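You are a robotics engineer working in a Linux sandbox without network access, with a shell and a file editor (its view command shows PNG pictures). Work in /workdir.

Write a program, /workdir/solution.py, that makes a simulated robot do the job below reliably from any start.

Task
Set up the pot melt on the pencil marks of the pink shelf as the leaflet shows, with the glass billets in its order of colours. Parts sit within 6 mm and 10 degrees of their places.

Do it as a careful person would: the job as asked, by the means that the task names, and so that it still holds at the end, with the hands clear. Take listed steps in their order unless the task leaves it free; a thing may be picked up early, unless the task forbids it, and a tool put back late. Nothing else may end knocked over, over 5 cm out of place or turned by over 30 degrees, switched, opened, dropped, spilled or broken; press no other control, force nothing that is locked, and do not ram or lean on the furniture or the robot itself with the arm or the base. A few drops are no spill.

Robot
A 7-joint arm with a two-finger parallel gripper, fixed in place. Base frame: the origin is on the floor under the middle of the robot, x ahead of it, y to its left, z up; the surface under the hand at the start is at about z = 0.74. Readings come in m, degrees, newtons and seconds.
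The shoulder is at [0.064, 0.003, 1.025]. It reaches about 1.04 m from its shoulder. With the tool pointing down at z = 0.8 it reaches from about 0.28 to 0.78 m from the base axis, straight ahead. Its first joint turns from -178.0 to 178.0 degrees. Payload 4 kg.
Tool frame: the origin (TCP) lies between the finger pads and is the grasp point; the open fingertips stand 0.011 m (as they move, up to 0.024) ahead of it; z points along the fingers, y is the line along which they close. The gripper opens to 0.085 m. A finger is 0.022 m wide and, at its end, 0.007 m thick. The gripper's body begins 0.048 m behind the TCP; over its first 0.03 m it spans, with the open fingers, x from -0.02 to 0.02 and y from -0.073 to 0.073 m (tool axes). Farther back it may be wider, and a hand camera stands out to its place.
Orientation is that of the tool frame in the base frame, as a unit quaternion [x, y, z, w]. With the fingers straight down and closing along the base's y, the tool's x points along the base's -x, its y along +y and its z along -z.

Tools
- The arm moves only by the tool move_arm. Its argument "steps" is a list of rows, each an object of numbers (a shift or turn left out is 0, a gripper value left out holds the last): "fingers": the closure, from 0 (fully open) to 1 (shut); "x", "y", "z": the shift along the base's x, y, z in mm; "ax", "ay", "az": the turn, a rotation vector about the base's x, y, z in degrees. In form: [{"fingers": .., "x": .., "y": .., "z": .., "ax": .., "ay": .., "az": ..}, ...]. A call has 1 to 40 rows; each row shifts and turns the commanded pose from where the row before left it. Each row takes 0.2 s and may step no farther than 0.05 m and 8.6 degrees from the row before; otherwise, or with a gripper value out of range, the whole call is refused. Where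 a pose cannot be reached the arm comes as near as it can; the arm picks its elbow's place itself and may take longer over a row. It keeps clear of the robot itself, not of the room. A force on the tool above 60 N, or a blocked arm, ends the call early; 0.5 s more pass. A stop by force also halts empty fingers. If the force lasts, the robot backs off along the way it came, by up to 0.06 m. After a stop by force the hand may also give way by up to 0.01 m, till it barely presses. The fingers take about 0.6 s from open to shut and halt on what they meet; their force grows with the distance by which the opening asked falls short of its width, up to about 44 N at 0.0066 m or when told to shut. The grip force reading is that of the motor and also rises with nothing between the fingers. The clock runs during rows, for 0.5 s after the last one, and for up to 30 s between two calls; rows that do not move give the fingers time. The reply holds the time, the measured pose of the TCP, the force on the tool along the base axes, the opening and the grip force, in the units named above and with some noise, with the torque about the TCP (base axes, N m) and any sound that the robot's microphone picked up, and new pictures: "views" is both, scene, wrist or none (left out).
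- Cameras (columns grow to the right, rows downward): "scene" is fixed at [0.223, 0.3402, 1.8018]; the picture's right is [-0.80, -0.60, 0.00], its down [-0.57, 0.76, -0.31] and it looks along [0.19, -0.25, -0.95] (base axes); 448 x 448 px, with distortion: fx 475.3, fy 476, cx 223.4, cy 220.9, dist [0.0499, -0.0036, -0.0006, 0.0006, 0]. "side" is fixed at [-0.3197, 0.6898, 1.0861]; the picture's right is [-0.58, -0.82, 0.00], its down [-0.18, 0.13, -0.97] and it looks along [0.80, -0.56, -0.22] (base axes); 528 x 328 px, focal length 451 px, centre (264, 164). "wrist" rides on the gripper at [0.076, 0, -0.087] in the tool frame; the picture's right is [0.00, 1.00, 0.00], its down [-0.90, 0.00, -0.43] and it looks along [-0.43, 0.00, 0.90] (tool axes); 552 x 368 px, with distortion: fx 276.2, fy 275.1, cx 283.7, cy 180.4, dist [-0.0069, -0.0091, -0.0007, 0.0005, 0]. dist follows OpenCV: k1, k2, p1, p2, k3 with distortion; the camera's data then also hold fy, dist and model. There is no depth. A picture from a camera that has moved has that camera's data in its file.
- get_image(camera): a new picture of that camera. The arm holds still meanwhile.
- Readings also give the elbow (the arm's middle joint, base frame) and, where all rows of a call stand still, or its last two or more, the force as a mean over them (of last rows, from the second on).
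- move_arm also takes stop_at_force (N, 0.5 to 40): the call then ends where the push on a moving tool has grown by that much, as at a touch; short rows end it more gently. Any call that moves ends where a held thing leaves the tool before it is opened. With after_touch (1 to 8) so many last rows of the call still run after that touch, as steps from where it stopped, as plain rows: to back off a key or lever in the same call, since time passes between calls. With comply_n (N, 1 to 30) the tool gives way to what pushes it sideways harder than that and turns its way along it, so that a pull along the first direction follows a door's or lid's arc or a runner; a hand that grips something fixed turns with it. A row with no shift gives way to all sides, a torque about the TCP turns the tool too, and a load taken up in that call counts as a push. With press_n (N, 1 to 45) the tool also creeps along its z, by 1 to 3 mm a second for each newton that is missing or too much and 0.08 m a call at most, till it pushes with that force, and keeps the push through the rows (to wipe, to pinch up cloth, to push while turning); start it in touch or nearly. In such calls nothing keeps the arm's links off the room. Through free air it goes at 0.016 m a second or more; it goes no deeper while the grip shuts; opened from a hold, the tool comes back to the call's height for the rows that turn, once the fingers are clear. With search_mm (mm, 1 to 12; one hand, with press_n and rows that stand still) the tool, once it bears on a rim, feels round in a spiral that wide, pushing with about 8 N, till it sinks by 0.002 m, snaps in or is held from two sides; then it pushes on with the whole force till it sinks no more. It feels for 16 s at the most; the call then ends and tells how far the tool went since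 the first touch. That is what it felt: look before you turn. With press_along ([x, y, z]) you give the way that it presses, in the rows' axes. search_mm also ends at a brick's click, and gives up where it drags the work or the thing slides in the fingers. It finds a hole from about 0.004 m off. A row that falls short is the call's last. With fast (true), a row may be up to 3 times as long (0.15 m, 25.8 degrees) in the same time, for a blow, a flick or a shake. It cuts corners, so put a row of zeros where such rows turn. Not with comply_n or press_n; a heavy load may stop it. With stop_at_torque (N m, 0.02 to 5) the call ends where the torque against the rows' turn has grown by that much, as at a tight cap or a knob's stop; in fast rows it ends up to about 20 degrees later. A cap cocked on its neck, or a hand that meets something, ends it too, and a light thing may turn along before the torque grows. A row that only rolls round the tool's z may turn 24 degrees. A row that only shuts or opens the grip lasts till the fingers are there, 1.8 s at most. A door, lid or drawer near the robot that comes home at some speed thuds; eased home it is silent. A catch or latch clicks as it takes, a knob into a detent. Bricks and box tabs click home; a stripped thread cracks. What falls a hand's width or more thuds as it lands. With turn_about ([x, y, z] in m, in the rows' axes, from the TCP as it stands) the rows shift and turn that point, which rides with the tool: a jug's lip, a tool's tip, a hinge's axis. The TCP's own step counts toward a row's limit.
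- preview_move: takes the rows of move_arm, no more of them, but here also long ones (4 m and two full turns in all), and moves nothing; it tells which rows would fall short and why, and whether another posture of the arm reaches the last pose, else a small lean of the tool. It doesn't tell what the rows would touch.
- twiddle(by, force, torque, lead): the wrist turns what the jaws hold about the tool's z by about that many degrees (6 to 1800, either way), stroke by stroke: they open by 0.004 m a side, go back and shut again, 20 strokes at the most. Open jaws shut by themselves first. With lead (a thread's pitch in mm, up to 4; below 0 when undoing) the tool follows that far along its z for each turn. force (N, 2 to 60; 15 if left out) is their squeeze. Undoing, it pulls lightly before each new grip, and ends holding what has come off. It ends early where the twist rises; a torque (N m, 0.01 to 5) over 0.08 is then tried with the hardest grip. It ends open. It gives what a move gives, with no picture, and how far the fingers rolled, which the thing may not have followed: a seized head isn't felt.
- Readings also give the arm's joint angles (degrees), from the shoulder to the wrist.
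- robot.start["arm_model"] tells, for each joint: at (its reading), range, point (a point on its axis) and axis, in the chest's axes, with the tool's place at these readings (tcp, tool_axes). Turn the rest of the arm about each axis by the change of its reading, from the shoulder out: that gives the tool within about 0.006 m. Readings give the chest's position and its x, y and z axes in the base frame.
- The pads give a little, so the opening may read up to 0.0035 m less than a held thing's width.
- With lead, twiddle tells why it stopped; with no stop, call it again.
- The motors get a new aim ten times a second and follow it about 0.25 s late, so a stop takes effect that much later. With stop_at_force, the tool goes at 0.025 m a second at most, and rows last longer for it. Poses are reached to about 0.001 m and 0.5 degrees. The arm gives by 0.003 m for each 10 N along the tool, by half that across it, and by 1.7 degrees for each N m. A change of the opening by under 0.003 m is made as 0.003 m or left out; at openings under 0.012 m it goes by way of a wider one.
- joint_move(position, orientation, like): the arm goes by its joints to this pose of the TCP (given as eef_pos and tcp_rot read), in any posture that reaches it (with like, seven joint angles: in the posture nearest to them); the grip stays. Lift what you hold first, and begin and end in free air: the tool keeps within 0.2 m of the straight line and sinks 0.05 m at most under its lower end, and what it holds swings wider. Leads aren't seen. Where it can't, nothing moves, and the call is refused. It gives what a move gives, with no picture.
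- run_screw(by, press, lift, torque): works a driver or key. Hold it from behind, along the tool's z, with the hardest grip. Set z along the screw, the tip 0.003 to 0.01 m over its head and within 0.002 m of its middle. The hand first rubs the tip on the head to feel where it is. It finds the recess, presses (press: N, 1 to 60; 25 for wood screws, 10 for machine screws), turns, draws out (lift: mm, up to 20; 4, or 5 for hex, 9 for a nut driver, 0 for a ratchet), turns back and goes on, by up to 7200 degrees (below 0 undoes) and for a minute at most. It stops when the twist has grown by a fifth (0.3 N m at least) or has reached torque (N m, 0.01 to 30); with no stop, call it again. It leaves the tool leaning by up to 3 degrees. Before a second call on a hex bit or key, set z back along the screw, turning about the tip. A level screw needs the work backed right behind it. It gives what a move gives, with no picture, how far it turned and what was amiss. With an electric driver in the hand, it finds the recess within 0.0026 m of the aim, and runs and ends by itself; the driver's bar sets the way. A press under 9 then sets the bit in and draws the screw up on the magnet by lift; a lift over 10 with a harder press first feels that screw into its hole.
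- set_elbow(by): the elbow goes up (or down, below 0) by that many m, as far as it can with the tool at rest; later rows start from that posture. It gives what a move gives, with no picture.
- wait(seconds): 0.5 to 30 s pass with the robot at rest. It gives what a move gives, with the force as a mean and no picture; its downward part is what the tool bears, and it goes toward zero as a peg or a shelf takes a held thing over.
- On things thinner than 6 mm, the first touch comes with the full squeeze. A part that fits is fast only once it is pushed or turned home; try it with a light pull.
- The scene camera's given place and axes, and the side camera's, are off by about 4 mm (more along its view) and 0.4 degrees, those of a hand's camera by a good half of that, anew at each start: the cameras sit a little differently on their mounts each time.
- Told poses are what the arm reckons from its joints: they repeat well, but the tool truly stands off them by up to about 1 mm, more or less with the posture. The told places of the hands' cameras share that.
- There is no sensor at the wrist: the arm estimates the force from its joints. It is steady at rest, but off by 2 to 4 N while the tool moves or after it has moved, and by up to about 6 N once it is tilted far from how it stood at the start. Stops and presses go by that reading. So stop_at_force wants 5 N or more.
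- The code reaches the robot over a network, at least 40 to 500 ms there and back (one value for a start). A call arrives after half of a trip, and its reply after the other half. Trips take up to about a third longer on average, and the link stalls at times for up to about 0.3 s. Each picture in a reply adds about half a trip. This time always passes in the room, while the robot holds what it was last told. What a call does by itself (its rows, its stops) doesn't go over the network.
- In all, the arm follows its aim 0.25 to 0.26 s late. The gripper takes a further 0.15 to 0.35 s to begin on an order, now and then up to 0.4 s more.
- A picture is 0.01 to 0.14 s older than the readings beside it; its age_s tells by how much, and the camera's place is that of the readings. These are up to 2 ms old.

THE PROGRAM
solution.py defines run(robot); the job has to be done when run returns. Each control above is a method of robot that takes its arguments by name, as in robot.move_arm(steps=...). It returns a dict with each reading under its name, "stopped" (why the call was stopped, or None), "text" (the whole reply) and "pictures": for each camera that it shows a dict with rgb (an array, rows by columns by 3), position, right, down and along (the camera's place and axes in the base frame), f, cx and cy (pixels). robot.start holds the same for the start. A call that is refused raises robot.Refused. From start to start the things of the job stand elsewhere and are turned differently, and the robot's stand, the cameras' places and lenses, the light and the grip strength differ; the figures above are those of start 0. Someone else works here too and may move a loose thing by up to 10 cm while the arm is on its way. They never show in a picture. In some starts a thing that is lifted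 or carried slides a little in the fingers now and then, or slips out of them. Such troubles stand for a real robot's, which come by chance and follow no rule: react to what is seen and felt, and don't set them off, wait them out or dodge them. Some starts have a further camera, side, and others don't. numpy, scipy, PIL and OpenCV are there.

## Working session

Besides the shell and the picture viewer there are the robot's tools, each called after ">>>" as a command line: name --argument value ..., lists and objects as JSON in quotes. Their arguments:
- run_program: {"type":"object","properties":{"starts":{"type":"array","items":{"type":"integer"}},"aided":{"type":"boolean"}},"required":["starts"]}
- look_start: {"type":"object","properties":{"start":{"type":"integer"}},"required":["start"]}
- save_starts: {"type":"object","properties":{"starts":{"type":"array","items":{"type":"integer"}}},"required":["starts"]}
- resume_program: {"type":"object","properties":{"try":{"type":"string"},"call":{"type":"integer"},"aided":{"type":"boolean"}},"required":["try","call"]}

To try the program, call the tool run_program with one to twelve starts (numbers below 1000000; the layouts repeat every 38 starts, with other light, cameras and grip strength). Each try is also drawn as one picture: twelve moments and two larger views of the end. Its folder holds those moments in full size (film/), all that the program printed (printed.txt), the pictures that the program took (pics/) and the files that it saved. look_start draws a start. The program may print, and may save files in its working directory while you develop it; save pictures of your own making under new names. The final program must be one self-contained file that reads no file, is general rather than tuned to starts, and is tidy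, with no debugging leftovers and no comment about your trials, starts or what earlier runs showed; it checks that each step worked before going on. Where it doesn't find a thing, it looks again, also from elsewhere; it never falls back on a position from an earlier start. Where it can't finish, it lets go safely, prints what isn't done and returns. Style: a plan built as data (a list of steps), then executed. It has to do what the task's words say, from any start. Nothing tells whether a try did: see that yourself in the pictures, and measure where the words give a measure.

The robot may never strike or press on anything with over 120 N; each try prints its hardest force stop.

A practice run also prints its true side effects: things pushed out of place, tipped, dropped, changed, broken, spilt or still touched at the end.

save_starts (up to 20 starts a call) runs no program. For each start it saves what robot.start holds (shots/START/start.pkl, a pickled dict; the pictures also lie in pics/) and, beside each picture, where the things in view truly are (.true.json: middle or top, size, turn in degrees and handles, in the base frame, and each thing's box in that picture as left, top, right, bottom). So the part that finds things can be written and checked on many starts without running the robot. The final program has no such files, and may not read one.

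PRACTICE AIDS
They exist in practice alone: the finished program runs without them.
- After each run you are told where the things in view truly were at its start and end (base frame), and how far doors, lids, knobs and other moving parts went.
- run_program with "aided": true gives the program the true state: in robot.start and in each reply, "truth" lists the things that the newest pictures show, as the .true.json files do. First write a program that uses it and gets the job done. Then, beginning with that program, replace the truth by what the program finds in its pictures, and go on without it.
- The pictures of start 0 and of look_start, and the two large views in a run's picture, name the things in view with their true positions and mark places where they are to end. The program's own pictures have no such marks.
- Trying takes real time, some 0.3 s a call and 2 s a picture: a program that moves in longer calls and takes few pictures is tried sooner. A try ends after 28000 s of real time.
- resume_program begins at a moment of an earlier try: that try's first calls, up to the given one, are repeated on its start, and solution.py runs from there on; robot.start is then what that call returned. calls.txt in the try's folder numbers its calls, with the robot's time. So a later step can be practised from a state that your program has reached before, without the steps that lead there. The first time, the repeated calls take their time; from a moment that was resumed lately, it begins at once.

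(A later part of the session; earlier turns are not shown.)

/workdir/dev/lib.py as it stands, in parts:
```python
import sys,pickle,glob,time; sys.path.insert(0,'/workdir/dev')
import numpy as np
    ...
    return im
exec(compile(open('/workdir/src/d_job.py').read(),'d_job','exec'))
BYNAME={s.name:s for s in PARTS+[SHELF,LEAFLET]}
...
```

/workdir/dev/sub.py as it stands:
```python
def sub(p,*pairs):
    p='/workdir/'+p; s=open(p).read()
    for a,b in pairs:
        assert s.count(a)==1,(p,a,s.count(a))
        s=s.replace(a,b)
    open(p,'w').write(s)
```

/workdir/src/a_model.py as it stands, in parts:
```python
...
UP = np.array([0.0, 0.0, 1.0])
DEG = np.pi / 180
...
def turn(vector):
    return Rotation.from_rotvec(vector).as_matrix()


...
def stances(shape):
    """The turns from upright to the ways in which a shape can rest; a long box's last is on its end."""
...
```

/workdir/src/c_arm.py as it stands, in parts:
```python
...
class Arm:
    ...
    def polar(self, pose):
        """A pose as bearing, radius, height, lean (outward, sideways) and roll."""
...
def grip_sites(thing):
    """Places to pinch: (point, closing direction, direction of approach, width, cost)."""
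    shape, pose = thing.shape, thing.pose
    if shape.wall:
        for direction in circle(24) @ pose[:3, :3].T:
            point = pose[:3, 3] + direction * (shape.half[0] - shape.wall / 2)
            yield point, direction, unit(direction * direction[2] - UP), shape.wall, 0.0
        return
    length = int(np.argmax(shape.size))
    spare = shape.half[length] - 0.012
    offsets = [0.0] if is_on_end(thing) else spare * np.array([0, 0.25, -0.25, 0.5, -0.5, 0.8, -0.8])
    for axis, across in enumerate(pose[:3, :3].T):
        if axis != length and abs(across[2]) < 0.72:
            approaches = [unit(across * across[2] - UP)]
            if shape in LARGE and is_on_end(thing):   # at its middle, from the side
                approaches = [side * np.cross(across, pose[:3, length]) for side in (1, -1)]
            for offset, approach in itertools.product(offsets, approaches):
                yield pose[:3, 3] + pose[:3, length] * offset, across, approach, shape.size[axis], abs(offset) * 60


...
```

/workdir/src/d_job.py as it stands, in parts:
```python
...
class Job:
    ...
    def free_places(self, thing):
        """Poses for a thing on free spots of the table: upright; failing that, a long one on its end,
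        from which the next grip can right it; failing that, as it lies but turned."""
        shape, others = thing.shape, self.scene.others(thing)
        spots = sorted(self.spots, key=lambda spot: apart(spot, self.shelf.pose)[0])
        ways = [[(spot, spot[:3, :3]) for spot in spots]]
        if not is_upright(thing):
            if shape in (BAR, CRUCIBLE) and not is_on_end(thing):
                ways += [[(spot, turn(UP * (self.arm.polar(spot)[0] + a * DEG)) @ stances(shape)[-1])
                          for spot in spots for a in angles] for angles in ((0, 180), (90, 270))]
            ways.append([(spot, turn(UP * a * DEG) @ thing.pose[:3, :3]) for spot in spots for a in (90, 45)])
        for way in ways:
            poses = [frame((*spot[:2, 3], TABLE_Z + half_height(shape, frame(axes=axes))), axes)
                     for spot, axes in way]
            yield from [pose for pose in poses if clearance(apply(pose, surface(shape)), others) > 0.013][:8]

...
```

```bash
cd /workdir; cat > /tmp/e.py <<'E'
import sys; sys.path.insert(0,'/workdir/dev')
from sub import sub
sub('src/d_job.py',
('''                ways += [[(spot, turn(UP * (self.arm.polar(spot)[0] + a * DEG)) @ stances(shape)[-1])
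                          for spot in spots for a in angles] for angles in ((0, 180), (90, 270))]
''','''                ways += [[(spot, turn(UP * (self.arm.polar(spot)[0] + a * DEG)) @ stances(shape)[-1])
                          for spot in spots for a in range(first, 360, 90)] for first in (45, 0)]
'''),('0.013][:8]','0.013][:16]'))
sub('src/c_arm.py',
('''        if axis != length and abs(across[2]) < 0.72:
''','''        if shape.size[axis] < 0.06 and abs(across[2]) < 0.7:
'''),
('''            for offset, approach in itertools.product(offsets, approaches):
''','''            for offset, approach in itertools.product([0.0] if axis == length else offsets, approaches):
'''))
E
python /tmp/e.py; cd dev; export OMP_NUM_THREADS=1 OPENBLAS_NUM_THREADS=1; time (python t52.py 0 & python t52.py 1; wait)
```

```text
0 crucible side r0.47 True cruc:end[-43,15]>[-34,30] cruc:up[-29,-27]>[-13,-48] 3
1 crucible side r0.54 True cruc:end[-24,-26]>[38,40] cruc:end[28,-29]>[28,29] cruc:end[28,-29]>[28,29] cruc:up[31,-32]>[-9,-44] 4
0 crucible over r0.46 True cruc:end[17,11]>[-52,47] cruc:end[-29,27]>[-29,-27] cruc:end[-30,27]>[-30,-27] cruc:up[-37,34]>[9,39] 4
1 crucible over r0.51 True cruc:end[-34,9]>[38,-40] cruc:end[28,-29]>[28,29] cruc:end[28,-29]>[28,29] cruc:up[31,-32]>[-9,-44] 4
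0 bridge bar side r0.64 True brid:end[-7,-44]>[-34,-30] brid:up[-37,33]>[-27,29] brid:up[0,0]>[0,0] 2
0 prop side r0.55 True prop:up[-10,-44]>[2,45] 1
1 bridge bar side r0.64 True brid:end[29,-34]>[31,33] brid:up[35,-36]>[-39,8] brid:up[0,0]>[0,0] 2
1 prop side r0.55 True prop:up[18,36]>[2,50] 0
3 crucible side r0.72 True cruc:end[25,-37]>[31,32] cruc:end[31,-32]>[31,32] cruc:end[31,-32]>[31,32] cruc:up[31,-32]>[16,42] 3
3 crucible over r0.77 True cruc:end[20,40]>[31,-32] cruc:end[31,-32]>[31,32] cruc:end[31,-32]>[31,32] cruc:up[31,-32]>[16,42] 3
5 crucible side r0.65 True cruc:end[17,-42]>[31,33] cruc:end[28,-29]>[28,29] cruc:end[28,-29]>[14,38] cruc:end[-17,-36]>[28,-29] cruc:up[31,32]>[10,44] 4
5 crucible over r0.71 True cruc:end[32,13]>[38,-40] cruc:end[28,-29]>[28,29] cruc:end[28,-29]>[14,38] cruc:end[-17,-36]>[28,-29] cruc:up[31,32]>[10,44] 4
6 crucible over r0.57 True cruc:end[-11,44]>[31,-32] cruc:end[28,-29]>[28,29] cruc:end[28,-29]>[28,29] cruc:up[31,-32]>[3,45] 4
8 crucible side r0.73 True cruc:end[36,17]>[34,36] cruc:end[28,-29]>[28,29] cruc:end[28,-29]>[28,29] cruc:up[35,-36]>[5,40] 3
8 crucible over r0.74 True cruc:end[34,12]>[38,-40] cruc:end[28,-29]>[28,29] cruc:end[28,-29]>[28,29] cruc:up[35,-36]>[5,40] 3
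9 crucible over r0.73 True cruc:end[31,33]>[31,-32] cruc:end[28,-29]>[28,29] cruc:end[28,-29]>[28,29] cruc:up[31,-32]>[-1,-45] 3
14 crucible over r0.77 True cruc:end[20,46]>[28,-29] cruc:end[28,-29]>[28,29] cruc:end[28,-29]>[28,29] cruc:up[31,-32]>[-3,45] 3
15 crucible over r0.75 True cruc:end[35,19]>[35,-36] cruc:end[28,-29]>[28,29] cruc:end[28,-29]>[28,29] cruc:up[31,-32]>[-14,43] 3
18 crucible over r0.64 True cruc:end[24,-44]>[-29,27] cruc:end[-29,27]>[-29,-27] cruc:end[-30,27]>[-30,-27] cruc:up[-29,27]>[-3,50] 4
24 crucible side r0.64 True cruc:end[30,18]>[38,-40] cruc:end[28,-29]>[28,29] cruc:up[35,-36]>[-16,37] cruc:up[0,0]>[0,0] 3
24 crucible over r0.63 True cruc:end[18,-47]>[28,-29] cruc:end[28,-29]>[28,29] cruc:end[28,-29]>[28,29] cruc:up[35,-36]>[-16,37] cruc:up[0,0]>[0,0] 4
21 bridge bar side r0.84 False the bridge bar cannot be taken 6
23 crucible over r0.76 True cruc:end[39,-10]>[35,-36] cruc:end[28,-29]>[28,29] cruc:end[28,-29]>[28,29] cruc:up[35,-36]>[1,-40] 3
26 crucible over r0.66 True cruc:end[20,-46]>[-29,27] cruc:end[-29,27]>[-29,-27] cruc:end[-30,27]>[-30,-27] cruc:up[-29,27]>[-3,50] 4
27 crucible over r0.72 True cruc:end[24,-5]>[-48,44] cruc:end[-29,27]>[-29,-27] cruc:end[-29,27]>[-29,-27] cruc:up[-37,34]>[2,-40] cruc:up[0,0]>[0,0] 3
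29 crucible over r0.84 True cruc:end[34,-8]>[38,-40] cruc:end[28,-29]>[28,29] cruc:end[28,-29]>[28,29] cruc:up[31,-32]>[0,45] 3
34 crucible over r0.80 True cruc:end[32,-24]>[-37,34] cruc:end[-29,27]>[-29,-27] cruc:end[-30,27]>[-30,-27] cruc:up[-37,34]>[11,-39] 4
35 crucible side r0.64 True cruc:end[24,-25]>[38,40] cruc:end[28,-29]>[28,29] cruc:end[28,-29]>[28,29] cruc:up[31,-32]>[-11,-44] 3
35 crucible over r0.66 True cruc:end[32,-31]>[31,-32] cruc:end[28,-29]>[28,29] cruc:end[28,-29]>[28,29] cruc:up[31,-32]>[9,44] 3
36 crucible over r0.54 True cruc:end[25,-26]>[38,-40] cruc:end[28,29]>[2,40] cruc:end[-5,-45]>[28,-35] cruc:up[-31,-25]>[2,50] 5
[(('bridge bar', 'side', 2), 8), (('bridge bar', 'side', 3), 11), (('crucible', 'over', 2), 7), (('crucible', 'over', 3), 3), (('crucible', 'over', 4), 8), (('crucible', 'over', 5), 1), (('crucible', 'side', 2), 13), (('crucible', 'side', 3), 4), (('crucible', 'side', 4), 2), (('prop', 'side', 1), 18), (('prop', 'side', 2), 1)]
35 bridge bar side r0.83 False the bridge bar cannot be taken 6
[(('bridge bar', 'side', 'FAIL'), 2), (('bridge bar', 'side', 2), 5), (('bridge bar', 'side', 3), 12), (('crucible', 'over', 2), 8), (('crucible', 'over', 3), 2), (('crucible', 'over', 4), 7), (('crucible', 'over', 5), 2), (('crucible', 'side', 2), 10), (('crucible', 'side', 3), 5), (('crucible', 'side', 4), 3), (('crucible', 'side', 5), 1), (('prop', 'side', 1), 17), (('prop', 'side', 2), 2)]
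real	2m44.625s
user	5m17.891s
sys	0m0.179s
```

```bash
cd /workdir; wc -l src/*.py; cat src/d_job.py
```

```text
  276 src/a_model.py
  225 src/b_find.py
  289 src/b_fit.py
   93 src/b_scene.py
  240 src/c_arm.py
  392 src/d_job.py
 1515 total


# ---------------------------------------------------------------- the job

HIGH_Z = 1.12             # for the TCP: clear of the leaflet
CARRY_Z = 0.805           # for the lowest point of the hand and its load: clear of loose parts
ACCEPT, KEEP, ASKEW = 0.003, 0.0045, 7 * DEG   # how far a part may seem off: when just set, later, in its turn
SPARE_ROUNDS = 30
NUDGES = [np.zeros(3)] * 2 + list(circle(5) * 0.0012) + list(-circle(5) * 0.0025)


@dataclass
class Load:
    thing: Thing
    grip: Grip
    hold: np.ndarray          # the thing's pose in the tool frame
    origin: np.ndarray        # where it was taken from


class Job:
    def __init__(self, robot):
        self.arm, self.scene = Arm(robot), Scene()
        self.mount = np.eye(4)
        self.shelf = self.load = None
        self.right = None     # the direction in which the leaflet's left-to-right runs on the shelf
        self.spots = []       # where the parts stood at first
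        self.plan = []

    # ---- moving

    def travel(self, goal, gap=None):
        """Go to a pose by the lowest route that keeps the hand and its load clear of everything."""
        arm, load = self.arm, self.load
        points = np.vstack([hand_points(round(opening, 3)) for opening in {arm.gap, gap or arm.gap}])
        if load:
            points = np.vstack([points, apply(load.hold, surface(load.thing.shape))])
        things = self.scene.others(load and load.thing)
        ends = [apply(pose, points) for pose in (arm.pose, goal)]
        start_room, goal_room = (room(end, things) for end in ends)
        floor = CARRY_Z + max(pose[2, 3] - end[:, 2].min() for pose, end in zip((arm.pose, goal), ends))
        heights = floor + np.array([0, 0.03, 0.06, 0.09, 0.13, 0.2, 0.3]) if self.scene.all(LEAFLET) else [HIGH_Z]
        for height, radius in itertools.product(heights, (1, 0.55, 0.42)) if goal_room > 0.002 else ():
            poses = arm.route(goal, height, radius)
            if all(room(apply(pose, points), things) > min(start_room, goal_room) - 0.001 for pose in poses):
                return arm.follow(poses, gap)
        arm.missed.append(goal)
        raise Setback("there is no clear way for the hand")

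    def rise(self, height):
        """Go straight up, and inward only after that, where the reach needs it."""
        pose = self.arm.pose
        self.arm.follow([self.arm.within_reach(moved(pose, UP * z)) for z in np.linspace(0, height, 5)[1:]])

    def above(self, point, height, roll=0):
        bearing, radius = self.arm.polar(frame(point))[:2]
        return self.arm.within_reach(self.arm.from_polar(bearing, radius, height, roll=roll * DEG))

    # ---- looking

    def view(self):
        return View(self.arm.picture(), self.arm.pose, self.arm.gap, self.mount)

    def views_from(self, poses):
        """Pictures from those of the poses that the hand can get to."""
        views = []
        for pose in poses:
            if room(apply(pose, hand_points(FULL_GAP)), self.scene.things) >= 0.015:
                self.travel(pose)
                views.append(self.view())
        return views

    def update(self, views, watched=None):
        """Follow the loose things in the views, and search them for what is missing."""
        scene, resting = self.scene, [step.part for step in self.plan] + [self.load and self.load.thing]
        for thing in list(scene.things):
            if thing.shape not in PARTS:
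                scene.confirm(views, thing)
            elif thing is watched:
                scene.track(views, thing, share=0.2)
            elif thing not in resting:
                scene.track(views, thing)
        scene.discover(views)

    def survey_poses(self, far, near, lean=20):
        """Poses high over the table, at so many degrees to either side of the shelf."""
        middle = self.arm.polar(self.shelf.pose)[0]
        return ([self.arm.from_polar(middle + a * DEG, 0.6, HIGH_Z, lean * DEG) for a in far]
                + [self.arm.from_polar(middle + a * DEG, 0.42, HIGH_Z) for a in near])

    def find_shelf(self):
        """Find the shelf, and use it to correct the camera's mount; returns the views taken."""
        arm, scene, views = self.arm, self.scene, []
        start = arm.polar(arm.pose)[0]
        for swing in (0, 35, -35, -70, 70, 105, -105, -17, 17, 52, -52):
            if not scene.all(SHELF):
                views += self.views_from([arm.from_polar(start + swing * DEG, 0.55, HIGH_Z, 15 * DEG)])
                scene.table = table_tint(views)
                scene.discover(views[-1:], [[SHELF]])
        if not scene.all(SHELF):
            raise Setback("the shelf is not in sight")
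        self.shelf = scene.all(SHELF)[0]
        views = self.views_from(self.survey_poses((40, 0, -40), (-28, 28)))
        scene.table = table_tint(views)
        views += self.views_from([self.above(self.shelf.pose[:3, 3], 0.93, roll) for roll in (-100, 0, 100)])
        self.mount, support = calibrate(views, self.shelf)
        if support < 0.6:
            scene.lose(self.shelf)
            raise Setback("the shelf's marks are not where they should be")
        return views

    def find_missing(self):
        """Look where missing things were last seen, then over the whole table."""
        scene = self.scene
        rounds = [[self.above(lost.pose[:3, 3], height, roll) for height, roll in ((0.97, -50), (1.03, 50))]
                  for lost in scene.lost[::-1] if scene.all(LEAFLET)]
        rounds += [self.survey_poses((20, -20), (0,)), self.survey_poses((10, -10), (), lean=33)]
        rounds += [self.survey_poses([far], [near]) for far, near in ((-60, -50), (60, 50), (90, 80), (-90, -80))]
        for poses in rounds:
            if scene.missing():
                self.update(self.views_from(poses))

    def read_leaflet(self):
        """The billets' colours from left to right, read from close by."""
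        for leaflet in self.scene.all(LEAFLET):
            bearing, radius, height = self.arm.polar(frame(apply(leaflet.pose, np.array(PLAN_VIEW))))[:3]
            for roll, back in ((135, 0.13), (-135, 0.15), (90, 0.18)):
                tool = self.arm.from_polar(bearing, radius, height, 25 * DEG, 0, roll * DEG)
                for view in self.views_from([self.arm.within_reach(moved(tool, -back * tool[:3, 2]))]):
                    pose, support = fit([view], leaflet, self.scene.others(leaflet), reach=8)
                    colours = support > 0.6 and read_colours(view, Thing(LEAFLET, pose))
                    if colours:
                        leaflet.pose, self.right = pose, pose[:3, 0]
                        return colours
            self.scene.lose(leaflet)
        raise Setback("the leaflet could not be read")

    def inspect(self):
        """Look the set-up over from two sides, and follow the parts that are no longer as they were set."""
        scene = self.scene
        views = self.views_from([self.above(self.shelf.pose[:3, 3], 1.0, roll) for roll in (-70, 70)])
        for thing in [step.part for step in self.plan if step.part in scene.things]:
            if fit(views, thing, scene.others(thing), STILL, 2)[1] < 0.55:
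                scene.track(views, thing, share=0.2)
        self.update(views)
        self.pending()
        for lost, step in itertools.product(scene.lost, self.plan):   # it may have dropped into a place
            if lost in scene.lost and step.shape.size == lost.shape.size and step.is_open():
                thing = Thing(lost.shape, self.goal(step))
                if np.hypot(*(thing.pose - lost.pose)[:2, 3]) < 0.012:
                    thing.pose, support = fit(views, thing, scene.things, FLAT if not step.socket else 4 * STILL)
                    if support > (0.72 if thing.shape.wall else 0.6):   # a ring has many of the liner's edges
                        scene.add(thing)

    # ---- the plan

    def goal(self, step):
        """The pose in which a step's part belongs."""
        shelf = self.shelf.pose
        if shelf[:3, 0] @ self.right < 0:
            shelf = shelf @ frame(axes=turn(UP * np.pi))
        self.right = shelf[:3, 0]
        pose = shelf @ frame(step.place + UP * (SHELF.half[2] + step.shape.half[2]))
        if step.socket:
            pose_of_socket = self.goal(step.socket)
            actual = min((step.socket.part.pose @ s for s in symmetries(step.socket.shape)),
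                         key=lambda p: apart(p, pose_of_socket)[1])
            pose = actual @ np.linalg.inv(pose_of_socket) @ pose
        return pose

    def pending(self):
        """Match the steps with the things that are in their places; returns the first that has none."""
        for step in self.plan:
            before, step.part = step.part, None
            for thing in self.scene.all(step.shape) if step.is_open() else ():
                off, angle = misfit(step.shape, thing.pose, self.goal(step))
                if off < (KEEP if thing is before or step.socket else ACCEPT) and angle < ASKEW:
                    step.part = thing
        return next((step for step in self.plan if not step.part), None)

    def in_the_way(self, shape, pose, level):
        """The parts with their middles over a level that would keep a shape from being lifted off a pose."""
        column = np.vstack([apply(pose, surface(shape)) + UP * z for z in np.arange(0, 0.1, 0.012)])
        return [thing for thing in self.scene.things if thing.shape in PARTS and thing.pose[2, 3] > level
                and clearance(column, [thing]) < 0.0045]

    def burden(self, thing):
        return self.in_the_way(thing.shape, thing.pose, thing.pose[2, 3] + 0.003)

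    def perform(self, step):
        """Set a part in the step's place, or clear away one thing that prevents it."""
        goal, placed = self.goal(step), [other.part for other in self.plan]
        spare = sorted((t for t in self.scene.all(step.shape) if t not in placed),
                       key=lambda t: apart(t.pose, goal)[0])
        if not spare:
            raise Setback(f"no {step.shape.name} is in sight")
        socket = step.socket and step.socket.part
        blockers = [t for t in self.in_the_way(step.shape, goal, goal[2, 3] - step.shape.half[2])
                    if t not in (spare[0], socket)]
        if blockers:
            return self.put_aside(blockers)
        if not any(self.transfer(t, partial(self.goal, step), socket) for t in spare if not self.burden(t)):
            points = apply(spare[0].pose, surface(step.shape))
            near = [t for t in self.scene.things if t.shape in PARTS and clearance(points, [t]) < 0.04]
            self.put_aside(sorted(near, key=lambda t: (t in placed, t is not spare[0], -t.pose[2, 3])))

    def free_places(self, thing):
        """Poses for a thing on free spots of the table: upright; failing that, a long one on its end,
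        from which the next grip can right it; failing that, as it lies but turned."""
        shape, others = thing.shape, self.scene.others(thing)
        spots = sorted(self.spots, key=lambda spot: apart(spot, self.shelf.pose)[0])
        ways = [[(spot, spot[:3, :3]) for spot in spots]]
        if not is_upright(thing):
            if shape in (BAR, CRUCIBLE) and not is_on_end(thing):
                ways += [[(spot, turn(UP * (self.arm.polar(spot)[0] + a * DEG)) @ stances(shape)[-1])
                          for spot in spots for a in range(first, 360, 90)] for first in (45, 0)]
            ways.append([(spot, turn(UP * a * DEG) @ thing.pose[:3, :3]) for spot in spots for a in (90, 45)])
        for way in ways:
            poses = [frame((*spot[:2, 3], TABLE_Z + half_height(shape, frame(axes=axes))), axes)
                     for spot, axes in way]
            yield from [pose for pose in poses if clearance(apply(pose, surface(shape)), others) > 0.013][:16]

    def put_aside(self, things):
        """Move the first of the things that can be moved, or what lies on it, to a free spot of the table."""
        for thing in things:
            while self.burden(thing):
                thing = self.burden(thing)[0]
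            if any(self.transfer(thing, pose.copy) for pose in self.free_places(thing)):
                return
        raise Setback(f"the {things[0].shape.name} cannot be taken")

    # ---- handling a part

    def transfer(self, thing, goal, socket=None):
        """Take a thing to the pose that goal() gives; False if no grip will do for that."""
        choice = choose_grip(self.arm, thing, goal(), self.scene.others(thing))
        if choice:
            grip, symmetry = choice
            self.pick(thing, grip)
            self.set_down(lambda: goal() @ symmetry, socket)
            self.let_go()
            self.update([self.view()], watched=thing)
            if thing not in self.scene.things:
                raise Setback(f"the {thing.shape.name} did not stay where it was set down")
        return bool(choice)

    def pick(self, thing, grip):
        arm, shape, relation = self.arm, thing.shape, np.linalg.inv(thing.pose) @ grip.tool
        over = UP * (shape.grip_depth + 0.008)
        back = arm.within_reach(moved(grip.tool, -0.12 * grip.tool[:3, 2]))
        if hand_room(back, grip.gap, self.scene.things) < 0.012:
            back = arm.within_reach(moved(grip.tool, UP * 0.12))
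        for close in (False, True):
            self.travel(moved(thing.pose @ relation, over) if close else back, grip.gap)
            self.update([self.view()], watched=thing)
            tool = thing.pose @ relation
            if thing not in self.scene.things or apart(tool, grip.tool)[1] > 30 * DEG \
                    or hand_room(tool, grip.gap, self.scene.others(thing)) < 0.001:
                raise Setback(f"the {shape.name} or a thing next to it is not where it was")
        arm.settle(moved(tool, over))
        if not arm.feel(tool, 0.005):
            raise Setback(f"the fingers met something on their way to the {shape.name}")
        arm.grip(0)
        if not -min(grip.width / 2, 0.004) < arm.gap - grip.width < 0.003 + shape.grip_depth * grip.skew:
            arm.grip(grip.gap)
            self.scene.lose(thing)
            raise Setback(f"the fingers did not close on the {shape.name}")
        hold = np.linalg.inv(arm.pose) @ tool @ grip.hold
        self.load = Load(thing, grip, moved(hold, (0, grip.hold[1, 3] - hold[1, 3], 0)), thing.pose)
        self.rise(0.065)

    def set_down(self, goal, socket=None):
        """Lower the load till it rests at the pose that goal() gives; where it catches, try again."""
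        arm, load, scene = self.arm, self.load, self.scene
        entry = 0.0 if not socket else WELL_DEPTH if socket.shape.wells else socket.shape.size[2]

        def tool(height):
            return moved(goal() @ np.linalg.inv(load.hold), UP * height)

        def height():
            return arm.pose[2, 3] - tool(0)[2, 3]

        self.travel(tool(entry + 0.035))
        for nudge in NUDGES if socket else NUDGES[:2]:
            view = self.view()
            load.hold = scene.in_hand(view, load.thing, load.hold)
            load.thing.pose = arm.pose @ load.hold
            self.update([view], watched=socket)
            if self.shelf not in scene.things or socket not in scene.things + [None]:
                raise Setback(f"the place for the {load.thing.shape.name} has shifted")
            aim = nudge + self.parallax(view, socket)
            if apart(arm.pose, tool(0))[1] > 6 * DEG:
                self.travel(tool(entry + 0.035))
            arm.settle(moved(tool(max(height(), entry + 0.006)), aim))
            if height() < entry + 0.012 or arm.feel(moved(tool(entry + 0.006), aim), 0.005):
                arm.settle(moved(tool(entry + 0.006), aim))
                for _ in range(2):
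                    if height() > 0.002 and self.holding():
                        arm.feel(moved(tool(-0.012), aim), 0.002)
            if not self.holding():
                raise Setback(f"the {load.thing.shape.name} slipped out")
            if height() < 0.012:
                load.thing.pose = moved(arm.pose @ load.hold, -UP * height())
                return
            if nudge.any() and height() > entry + 0.006:   # it does not sit in the fingers as it seems to
                break
            self.rise(0.012)
        raise Setback(f"the {load.thing.shape.name} would not go into its place")

    def parallax(self, view, socket):
        """How far a ring lies off its fitted place when its distance is judged by its size, as the load's is."""
        if socket and socket.shape.wall:
            pose, _ = fit([view], socket, self.scene.others(socket), LEVEL, 2)
            return (pose - socket.pose)[:3, 3] * (1, 1, 0)
        return np.zeros(3)

    def holding(self):
        return self.load is not None and self.arm.gap > 0.0015

    def let_go(self):
        load, self.load = self.load, None
        if load:
            self.arm.grip(load.grip.width + RELEASE)
        self.rise(0.13 if load and is_on_end(load.thing) and load.thing.shape in LARGE else 0.1)

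    def recover(self):
        """After a setback: put back what is held, and take the hand up and away."""
        load = self.load
        if self.holding():
            try:
                self.rise(0.03)
                self.set_down(load.origin.copy)
            except Setback:
                if self.holding():
                    self.arm.feel(moved(self.arm.pose, UP * (TABLE_Z - self.arm.pose[2, 3])), 0.003)
        if load:
            load.thing.pose = self.arm.pose @ load.hold
            self.scene.lose(load.thing)
        self.let_go()

    # ---- the whole

    def straighten(self):
        """Go up and take the elbow-up posture."""
        arm = self.arm
        bearing, _, _, _, _, roll = arm.polar(arm.pose)
        self.travel(arm.from_polar(bearing, 0.42, HIGH_Z, roll=roll))
        arm.unwind(arm.from_polar(bearing, 0.42, HIGH_Z))

    def prepare(self):
        """Make sure that the shelf, the parts and the plan are known."""
        if self.shelf not in self.scene.things:
            self.update(self.find_shelf())
            if self.plan:
                self.inspect()
        self.find_missing()
        if not self.plan:
            self.plan = build_plan(self.read_leaflet())
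            self.spots = [thing.pose for thing in self.scene.things if thing.shape in PARTS]

    def execute(self):
        """Work through the plan; returns the labels of the steps that are not done."""
        troubled, last_trouble, repeats = True, None, 0
        for _ in range(sum(shape.count for shape in PARTS) + SPARE_ROUNDS):
            try:
                if troubled:
                    self.straighten()
                    if any(step.part for step in self.plan):
                        self.inspect()
                troubled = False
                self.prepare()
                if not self.pending():
                    self.inspect()
                    if not self.pending():
                        break
                    continue
                self.perform(self.pending())
                last_trouble = None
            except Setback as trouble:
                print("Setback:", trouble)
                repeats = repeats + 1 if str(trouble) == last_trouble else 1
                troubled, last_trouble = True, str(trouble)
                with contextlib.suppress(Setback):
                    self.recover()
                if repeats == 4:
                    break
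        self.pending()
        return [step.label for step in self.plan if not step.part] if self.plan else ["all steps"]


def run(robot):
    undone = Job(robot).execute()
    print("Not done: " + "; ".join(undone) if undone else "The pot melt is set up.")
```

```bash
cd /workdir; cat src/c_arm.py; cat dev/t52.py
```

```text
# ---------------------------------------------------------------- the arm

TOOL_DOWN = np.diag([1.0, -1.0, -1.0])
RELEASE = 0.008           # how much the fingers open to let go


class Arm:
    """Moves the tool to poses, and knows which of them the elbow-up posture reaches."""

    def __init__(self, robot):
        self.robot, self.reading = robot, robot.start
        model = robot.start["arm_model"]
        points = np.array(model["point"])
        self.shoulder = np.r_[points[0, :2], points[1, 2]] + robot.start["chest position"]
        self.upper = np.linalg.norm(points[3] - points[1])
        self.fore = np.linalg.norm(points[5] - points[3])
        self.hand = np.linalg.norm(model["tcp"] - points[5])
        self.missed = []      # poses that it turned out not to reach

    @property
    def pose(self):
        return frame(self.reading["eef_pos"], Rotation.from_quat(self.reading["tcp_rot"]).as_matrix())

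    @property
    def gap(self):
        return self.reading["finger_gap"]

    def joints(self, pose):
        """Joint angles (2, 4, 5, 6 and 7) for a tool pose, or None out of reach."""
        offset = pose[:3, 3] - self.hand * pose[:3, 2] - self.shoulder
        length, a, b = np.linalg.norm(offset), self.upper, self.fore
        if not a - b < length < a + b:
            return None
        outward = unit(offset * (1, 1, 0))
        lift = np.arccos(offset[2] / length) - np.arccos((a * a + length ** 2 - b * b) / (2 * a * length))
        elbow = np.arccos((length ** 2 - a * a - b * b) / (2 * a * b))
        forearm = outward * np.sin(lift + elbow) + UP * np.cos(lift + elbow)
        below = outward * np.cos(lift + elbow) - UP * np.sin(lift + elbow)
        x, y, z = pose[:3, :3].T
        return np.array([lift, elbow, np.arctan2(z @ np.cross(UP, outward), z @ below),
                         np.arccos(np.clip(z @ forearm, -1, 1)), np.arctan2(forearm @ y, forearm @ x)])

    def strain(self, pose):
        """0 for an easy pose, 1 at the end of what the joints should be asked for."""
        joints = self.joints(pose)
        if joints is None or any(np.all(np.less(apart(pose, other), (0.13, 20 * DEG))) for other in self.missed):
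            return np.inf
        _, elbow, swivel, bend, roll = joints / DEG
        return max(0.0, (35 - elbow) / 21, (elbow - 130) / 11, (abs(swivel) - 60) / 30,
                   (25 - bend) / 13, (bend - 98) / 14, (abs(roll) - 100) / 55)

    def within_reach(self, pose):
        """The pose, shifted toward or away from the shoulder if the elbow needs that."""
        offset = pose[:3, 3] - self.hand * pose[:3, 2] - self.shoulder
        spans = [np.sqrt(max(self.upper ** 2 + self.fore ** 2 - offset[2] ** 2
                             + 2 * self.upper * self.fore * np.cos(elbow * DEG), 0)) for elbow in (139, 17)]
        radius = np.hypot(*offset[:2])
        return moved(pose, unit(offset * (1, 1, 0)) * (np.clip(radius, *spans) - radius))

    def polar(self, pose):
        """A pose as bearing, radius, height, lean (outward, sideways) and roll."""
        offset = pose[:3, 3] - self.shoulder
        bearing = np.arctan2(offset[1], offset[0])
        axes = turn(-UP * bearing) @ pose[:3, :3]
        lean = unit(axes[:2, 2]) * np.arccos(np.clip(-axes[2, 2], -1, 1))
        x = turn((-lean[1], lean[0], 0)) @ axes[:, 0]
        return np.array([bearing, np.hypot(*offset[:2]), pose[2, 3], *lean, np.arctan2(x[1], x[0])])

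    def from_polar(self, bearing, radius, height, outward=0.0, sideways=0.0, roll=0.0):
        about = turn(UP * bearing)
        return frame(self.shoulder * (1, 1, 0) + about @ (radius, 0, height),
                     about @ turn((sideways, -outward, 0)) @ turn(UP * roll) @ TOOL_DOWN)

    def route(self, goal, height, radius):
        """Poses that rise to a height, swing round inside a radius and come down at the goal."""
        ends = [self.polar(self.pose), self.polar(goal)]
        raised = [np.r_[e[:2], max(e[2], height), e[3:]] for e in ends]
        inside = [np.r_[e[0], min(e[1], radius), e[2:]] for e in raised]
        corners = [ends[0], raised[0], inside[0], inside[1], raised[1], ends[1]]
        poses = []
        for a, b in zip(corners, corners[1:]):
            change = np.abs(b - a) / (0.04 / max(a[1], b[1]), 0.04, 0.04, 0.13, 0.13, 0.13)
            count = int(np.ceil(np.linalg.norm(change) - 1e-6))
            poses += [self.within_reach(self.from_polar(*(a + (b - a) * (k + 1) / count))) for k in range(count)]
        return poses[:-1] + [goal]

    def rows(self, poses, stride):
        rows, last = [], self.pose
        for pose in poses:
            shift, angles = pose[:3, 3] - last[:3, 3], turn_vector(pose @ np.linalg.inv(last)) / DEG
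            count = int(np.ceil(max(np.linalg.norm(shift) / stride, np.linalg.norm(angles) / 8.4, 1e-6)))
            values = np.r_[shift * 1000, angles] / count
            rows += [dict(zip(("x", "y", "z", "ax", "ay", "az"), map(float, values)))] * count
            last = pose
        return rows

    def call(self, control, **arguments):
        try:
            self.reading = control(**arguments)
        except self.robot.Refused as refusal:
            raise Setback(f"the robot refused a move: {refusal}") from refusal

    def send(self, rows, **options):
        """Run the rows; False if they were stopped."""
        for first in range(0, len(rows), 40):
            self.call(self.robot.move_arm, steps=rows[first:first + 40], **options)
            if self.reading["stopped"]:
                return False
        return True

    def follow(self, poses, gap=None):
        rows = self.rows(poses, 0.049)
        if gap is not None:
            rows[0] = dict(rows[0], fingers=1 - gap / FULL_GAP)
        if not self.send(rows + [{}]):
            raise Setback("the move was stopped: " + self.reading["stopped"])
        off, angle = apart(self.pose, poses[-1])
        if off > 0.008 or angle > 3 * DEG:
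            self.missed.append(poses[-1])
            raise Setback("the arm fell short of its goal")

    def settle(self, goal):
        """Go straight to a pose nearby, and take out what is left over."""
        for _ in range(3):
            off, angle = apart(self.pose, goal)
            if off < 0.0005 and angle < 0.35 * DEG:
                break
            self.follow([goal])

    def feel(self, goal, stride, force=6):
        """Go straight to a pose, but stop at a touch; True if nothing was touched."""
        return self.send(self.rows([goal], stride), stop_at_force=force)

    def grip(self, gap):
        self.send([{"fingers": float(np.clip(1 - gap / FULL_GAP, 0, 1))}])

    def unwind(self, pose):
        """Take the elbow-up posture, high above the table."""
        lift, elbow, _, bend, _ = self.joints(pose) / DEG
        like = [self.polar(pose)[0] / DEG, lift, 0, elbow, 0, bend, 0]
        self.call(self.robot.joint_move, position=pose[:3, 3].tolist(), like=[float(q) for q in like],
                  orientation=Rotation.from_matrix(pose[:3, :3]).as_quat().tolist())

    def picture(self):
        return self.robot.get_image(camera="wrist")["pictures"]["wrist"]


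# ---------------------------------------------------------------- choosing grips

@dataclass
class Grip:
    tool: np.ndarray          # the tool's pose at the part
    hold: np.ndarray          # the part's pose in the tool frame, once the pads have squared it up
    width: float              # of the part between the pads
    skew: float               # the angle between the pads and the part's faces as they close
    cost: float
    gap: float = 0.0          # the opening on the way down


def grip_sites(thing):
    """Places to pinch: (point, closing direction, direction of approach, width, cost)."""
    shape, pose = thing.shape, thing.pose
    if shape.wall:
        for direction in circle(24) @ pose[:3, :3].T:
            point = pose[:3, 3] + direction * (shape.half[0] - shape.wall / 2)
            yield point, direction, unit(direction * direction[2] - UP), shape.wall, 0.0
        return
    length = int(np.argmax(shape.size))
    spare = shape.half[length] - 0.012
    offsets = [0.0] if is_on_end(thing) else spare * np.array([0, 0.25, -0.25, 0.5, -0.5, 0.8, -0.8])
    for axis, across in enumerate(pose[:3, :3].T):
        if shape.size[axis] < 0.06 and abs(across[2]) < 0.7:
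            approaches = [unit(across * across[2] - UP)]
            if shape in LARGE and is_on_end(thing):   # at its middle, from the side
                approaches = [side * np.cross(across, pose[:3, length]) for side in (1, -1)]
            for offset, approach in itertools.product([0.0] if axis == length else offsets, approaches):
                yield pose[:3, 3] + pose[:3, length] * offset, across, approach, shape.size[axis], abs(offset) * 60


def grips(thing):
    """Ways to take a thing, leaning about the closing line (pitch) or a little across it (roll)."""
    shape = thing.shape
    height = half_height(shape, thing.pose)
    pitches, rolls = ((0,), (0,)) if shape.wall else (range(-50, 55, 5), (0, 5, -5, 10, -10))
    for point, across, down, width, cost in grip_sites(thing):
        rise = np.min(shape.half / np.maximum(np.abs(down @ thing.pose[:3, :3]), 1e-6))
        depth = min(shape.grip_depth, 2 * min(rise, height) - 0.002)
        middle = point - down * (rise - depth / 2)
        for sign, pitch, roll in itertools.product((1, -1), pitches, rolls):
            z = turn(across * pitch * DEG) @ down
            square = np.stack([np.cross(sign * across, z), sign * across, z], 1)
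            position = middle + z * (depth / 2 - tip_reach(width))
            corner = depth / 2 * np.cos(pitch * DEG) + PAD_HALF_WIDTH * abs(np.sin(pitch * DEG))
            position -= down * max(corner - depth / 2, 0)
            lean = turn(np.cross(across, down) * roll * DEG)
            lift = UP * (width / 2 + 0.012) * abs(np.sin(roll * DEG)) * (depth > 2 * height - 0.005)
            tool = frame(middle + lean @ (position - middle) + lift, lean @ square)
            hold = np.linalg.inv(frame(position + lift, square)) @ thing.pose
            if tool[2, 2] < -np.cos(52 * DEG):
                yield Grip(tool, hold, width, abs(roll) * DEG, cost + abs(pitch) / 12 + abs(roll) / 2)


def room(points, things, limit=0.015):
    """The least distance from the points to the things, the table and the robot's body, up to the limit."""
    return min(clearance(points, things, limit), points[:, 2].min() - TABLE_Z + 0.004,
               np.linalg.norm(points[:, :2] - BODY_AXIS, axis=1).min() - STAND_RADIUS)


def hand_room(tool, gap, things):
    """The room that the hand has at a pose and on its way down to it."""
    points = apply(tool, hand_points(round(gap, 3)))
    return room(np.vstack([points, points[::3] + UP * 0.03]), things, 0.012)


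def choose_grip(arm, thing, goal, others):
    """The easiest way to take a thing and set it down at a goal: the grip and which of
    the shape's symmetries the thing ends in. None if there is no way."""
    best, best_cost = None, np.inf
    for grip in sorted(grips(thing), key=lambda g: g.cost):
        if grip.cost >= best_cost:
            break
        strain = max(arm.strain(grip.tool), arm.strain(moved(grip.tool, UP * (thing.shape.grip_depth + 0.008))))
        relation, endings = np.linalg.inv(grip.hold), []
        for symmetry in symmetries(thing.shape) if strain <= 1 else ():
            tool = goal @ symmetry @ relation
            lean = np.arccos(np.clip(-tool[2, 2], -1, 1)) / DEG
            end_strain = max(arm.strain(tool), arm.strain(moved(tool, UP * 0.06))) if lean < 73 else np.inf
            if end_strain <= 1:
                endings.append((grip.cost + 2 * (strain + end_strain) + max(lean - 45, 0) / 8, tool, symmetry))
        if not any(cost < best_cost for cost, _, _ in endings):
            continue
        spare, grip.gap = max((min(hand_room(grip.tool, gap, others), (gap - grip.width) / 2), gap)
                              for gap in grip.width + np.array([0.018, 0.012, 0.008, 0.005]))
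        for cost, tool, symmetry in endings if spare >= 0.002 else ():
            cost += max(0, 0.007 - spare) * 600
            end_spare = hand_room(tool, grip.width + RELEASE, others) if cost < best_cost else 0
            cost += max(0, 0.005 - end_spare) * 800
            if end_spare >= 0.001 and cost < best_cost:
                best, best_cost = (grip, symmetry), cost
    return best
import json,collections
from lib import *
from lib import _R
rng=np.random.default_rng(int(sys.argv[1])); res=collections.Counter()
def sim_transfer(self,thing,goal,socket=None):
    c=choose_grip(self.arm,thing,goal(),self.scene.others(thing))
    if c:
        tool=c[0].tool; end=goal()@c[1]@np.linalg.inv(c[0].hold)
        thing.pose=goal()@c[1]; self.trace.append(f"{thing.shape.name[:4]}:{'up' if is_upright(thing) else 'end' if is_on_end(thing) else 'side'}{np.round(self.arm.polar(tool)[3:5]/DEG).astype(int).tolist()}>{np.round(self.arm.polar(end)[3:5]/DEG).astype(int).tolist()}".replace(' ',''))
    return bool(c)
Job.transfer=sim_transfer
for s in range(int(sys.argv[1]),38,2):
  for shape,how in ((CRUCIBLE,'side'),(CRUCIBLE,'over'),(BAR,'side'),(PROP,'side')):
    T={}
    for f in glob.glob(f'/workdir/shots/{s}/pics/*.true.json'):
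        d=json.load(open(f)); d=d if isinstance(d,list) else d.get('things',d)
        for t in d: T[(t['name'],tuple(t['centre']))]=t
    th=true_things(T.values()); r=_R(); r.start=pickle.load(open(f'/workdir/shots/{s}/start.pkl','rb'))
    j=Job(r); j.scene.things=th; j.trace=[]
    j.shelf=j.scene.all(SHELF)[0]; j.right=(j.scene.all(LEAFLET) or [j.shelf])[0].pose[:3,0]
    j.plan=build_plan(['teal','white','red','yellow']); j.spots=[t.pose for t in th if t.shape in PARTS]
    for st in j.plan:
        if st.shape is shape: break
        t=[t for t in j.scene.all(st.shape) if t not in [o.part for o in j.plan]][0]; t.pose=j.goal(st); st.part=t
    if shape is not CRUCIBLE:
        for o in [o for o in j.plan if o.shape is shape][:-1]:
            t=[t for t in j.scene.all(shape) if t not in [o.part for o in j.plan]][0]; t.pose=j.goal(o); o.part=t
    st=j.pending(); t=[t for t in j.scene.all(shape) if t not in [o.part for o in j.plan]][0]; p0=t.pose[:3,3].copy()
    while True:
        ax=turn(UP*rng.uniform(0,6.3))@(TURN_OVER[:3,:3] if how=='over' else stances(shape)[1])
        t.pose=frame((*(p0[:2]+rng.normal(0,0.03,2)),TABLE_Z+half_height(shape,frame(axes=ax))),ax)
        if clearance(apply(t.pose,surface(shape)),j.scene.others(t))>0.002: break
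    t0=time.time(); ok=False; p1=j.arm.polar(t.pose)[1]
    try:
        for n in range(6):
            j.perform(st); j.pending()
            if st.part: ok=True; break
    except Setback as x: j.trace.append(str(x))
    res[(shape.name,how,len(j.trace) if ok else 'FAIL')]+=1
    if not ok or len(j.trace)>3 or s<2: print(s,shape.name,how,'r%.2f'%p1,ok,' '.join(j.trace),round(time.time()-t0),flush=True)
print(sorted(res.items(),key=str))
```

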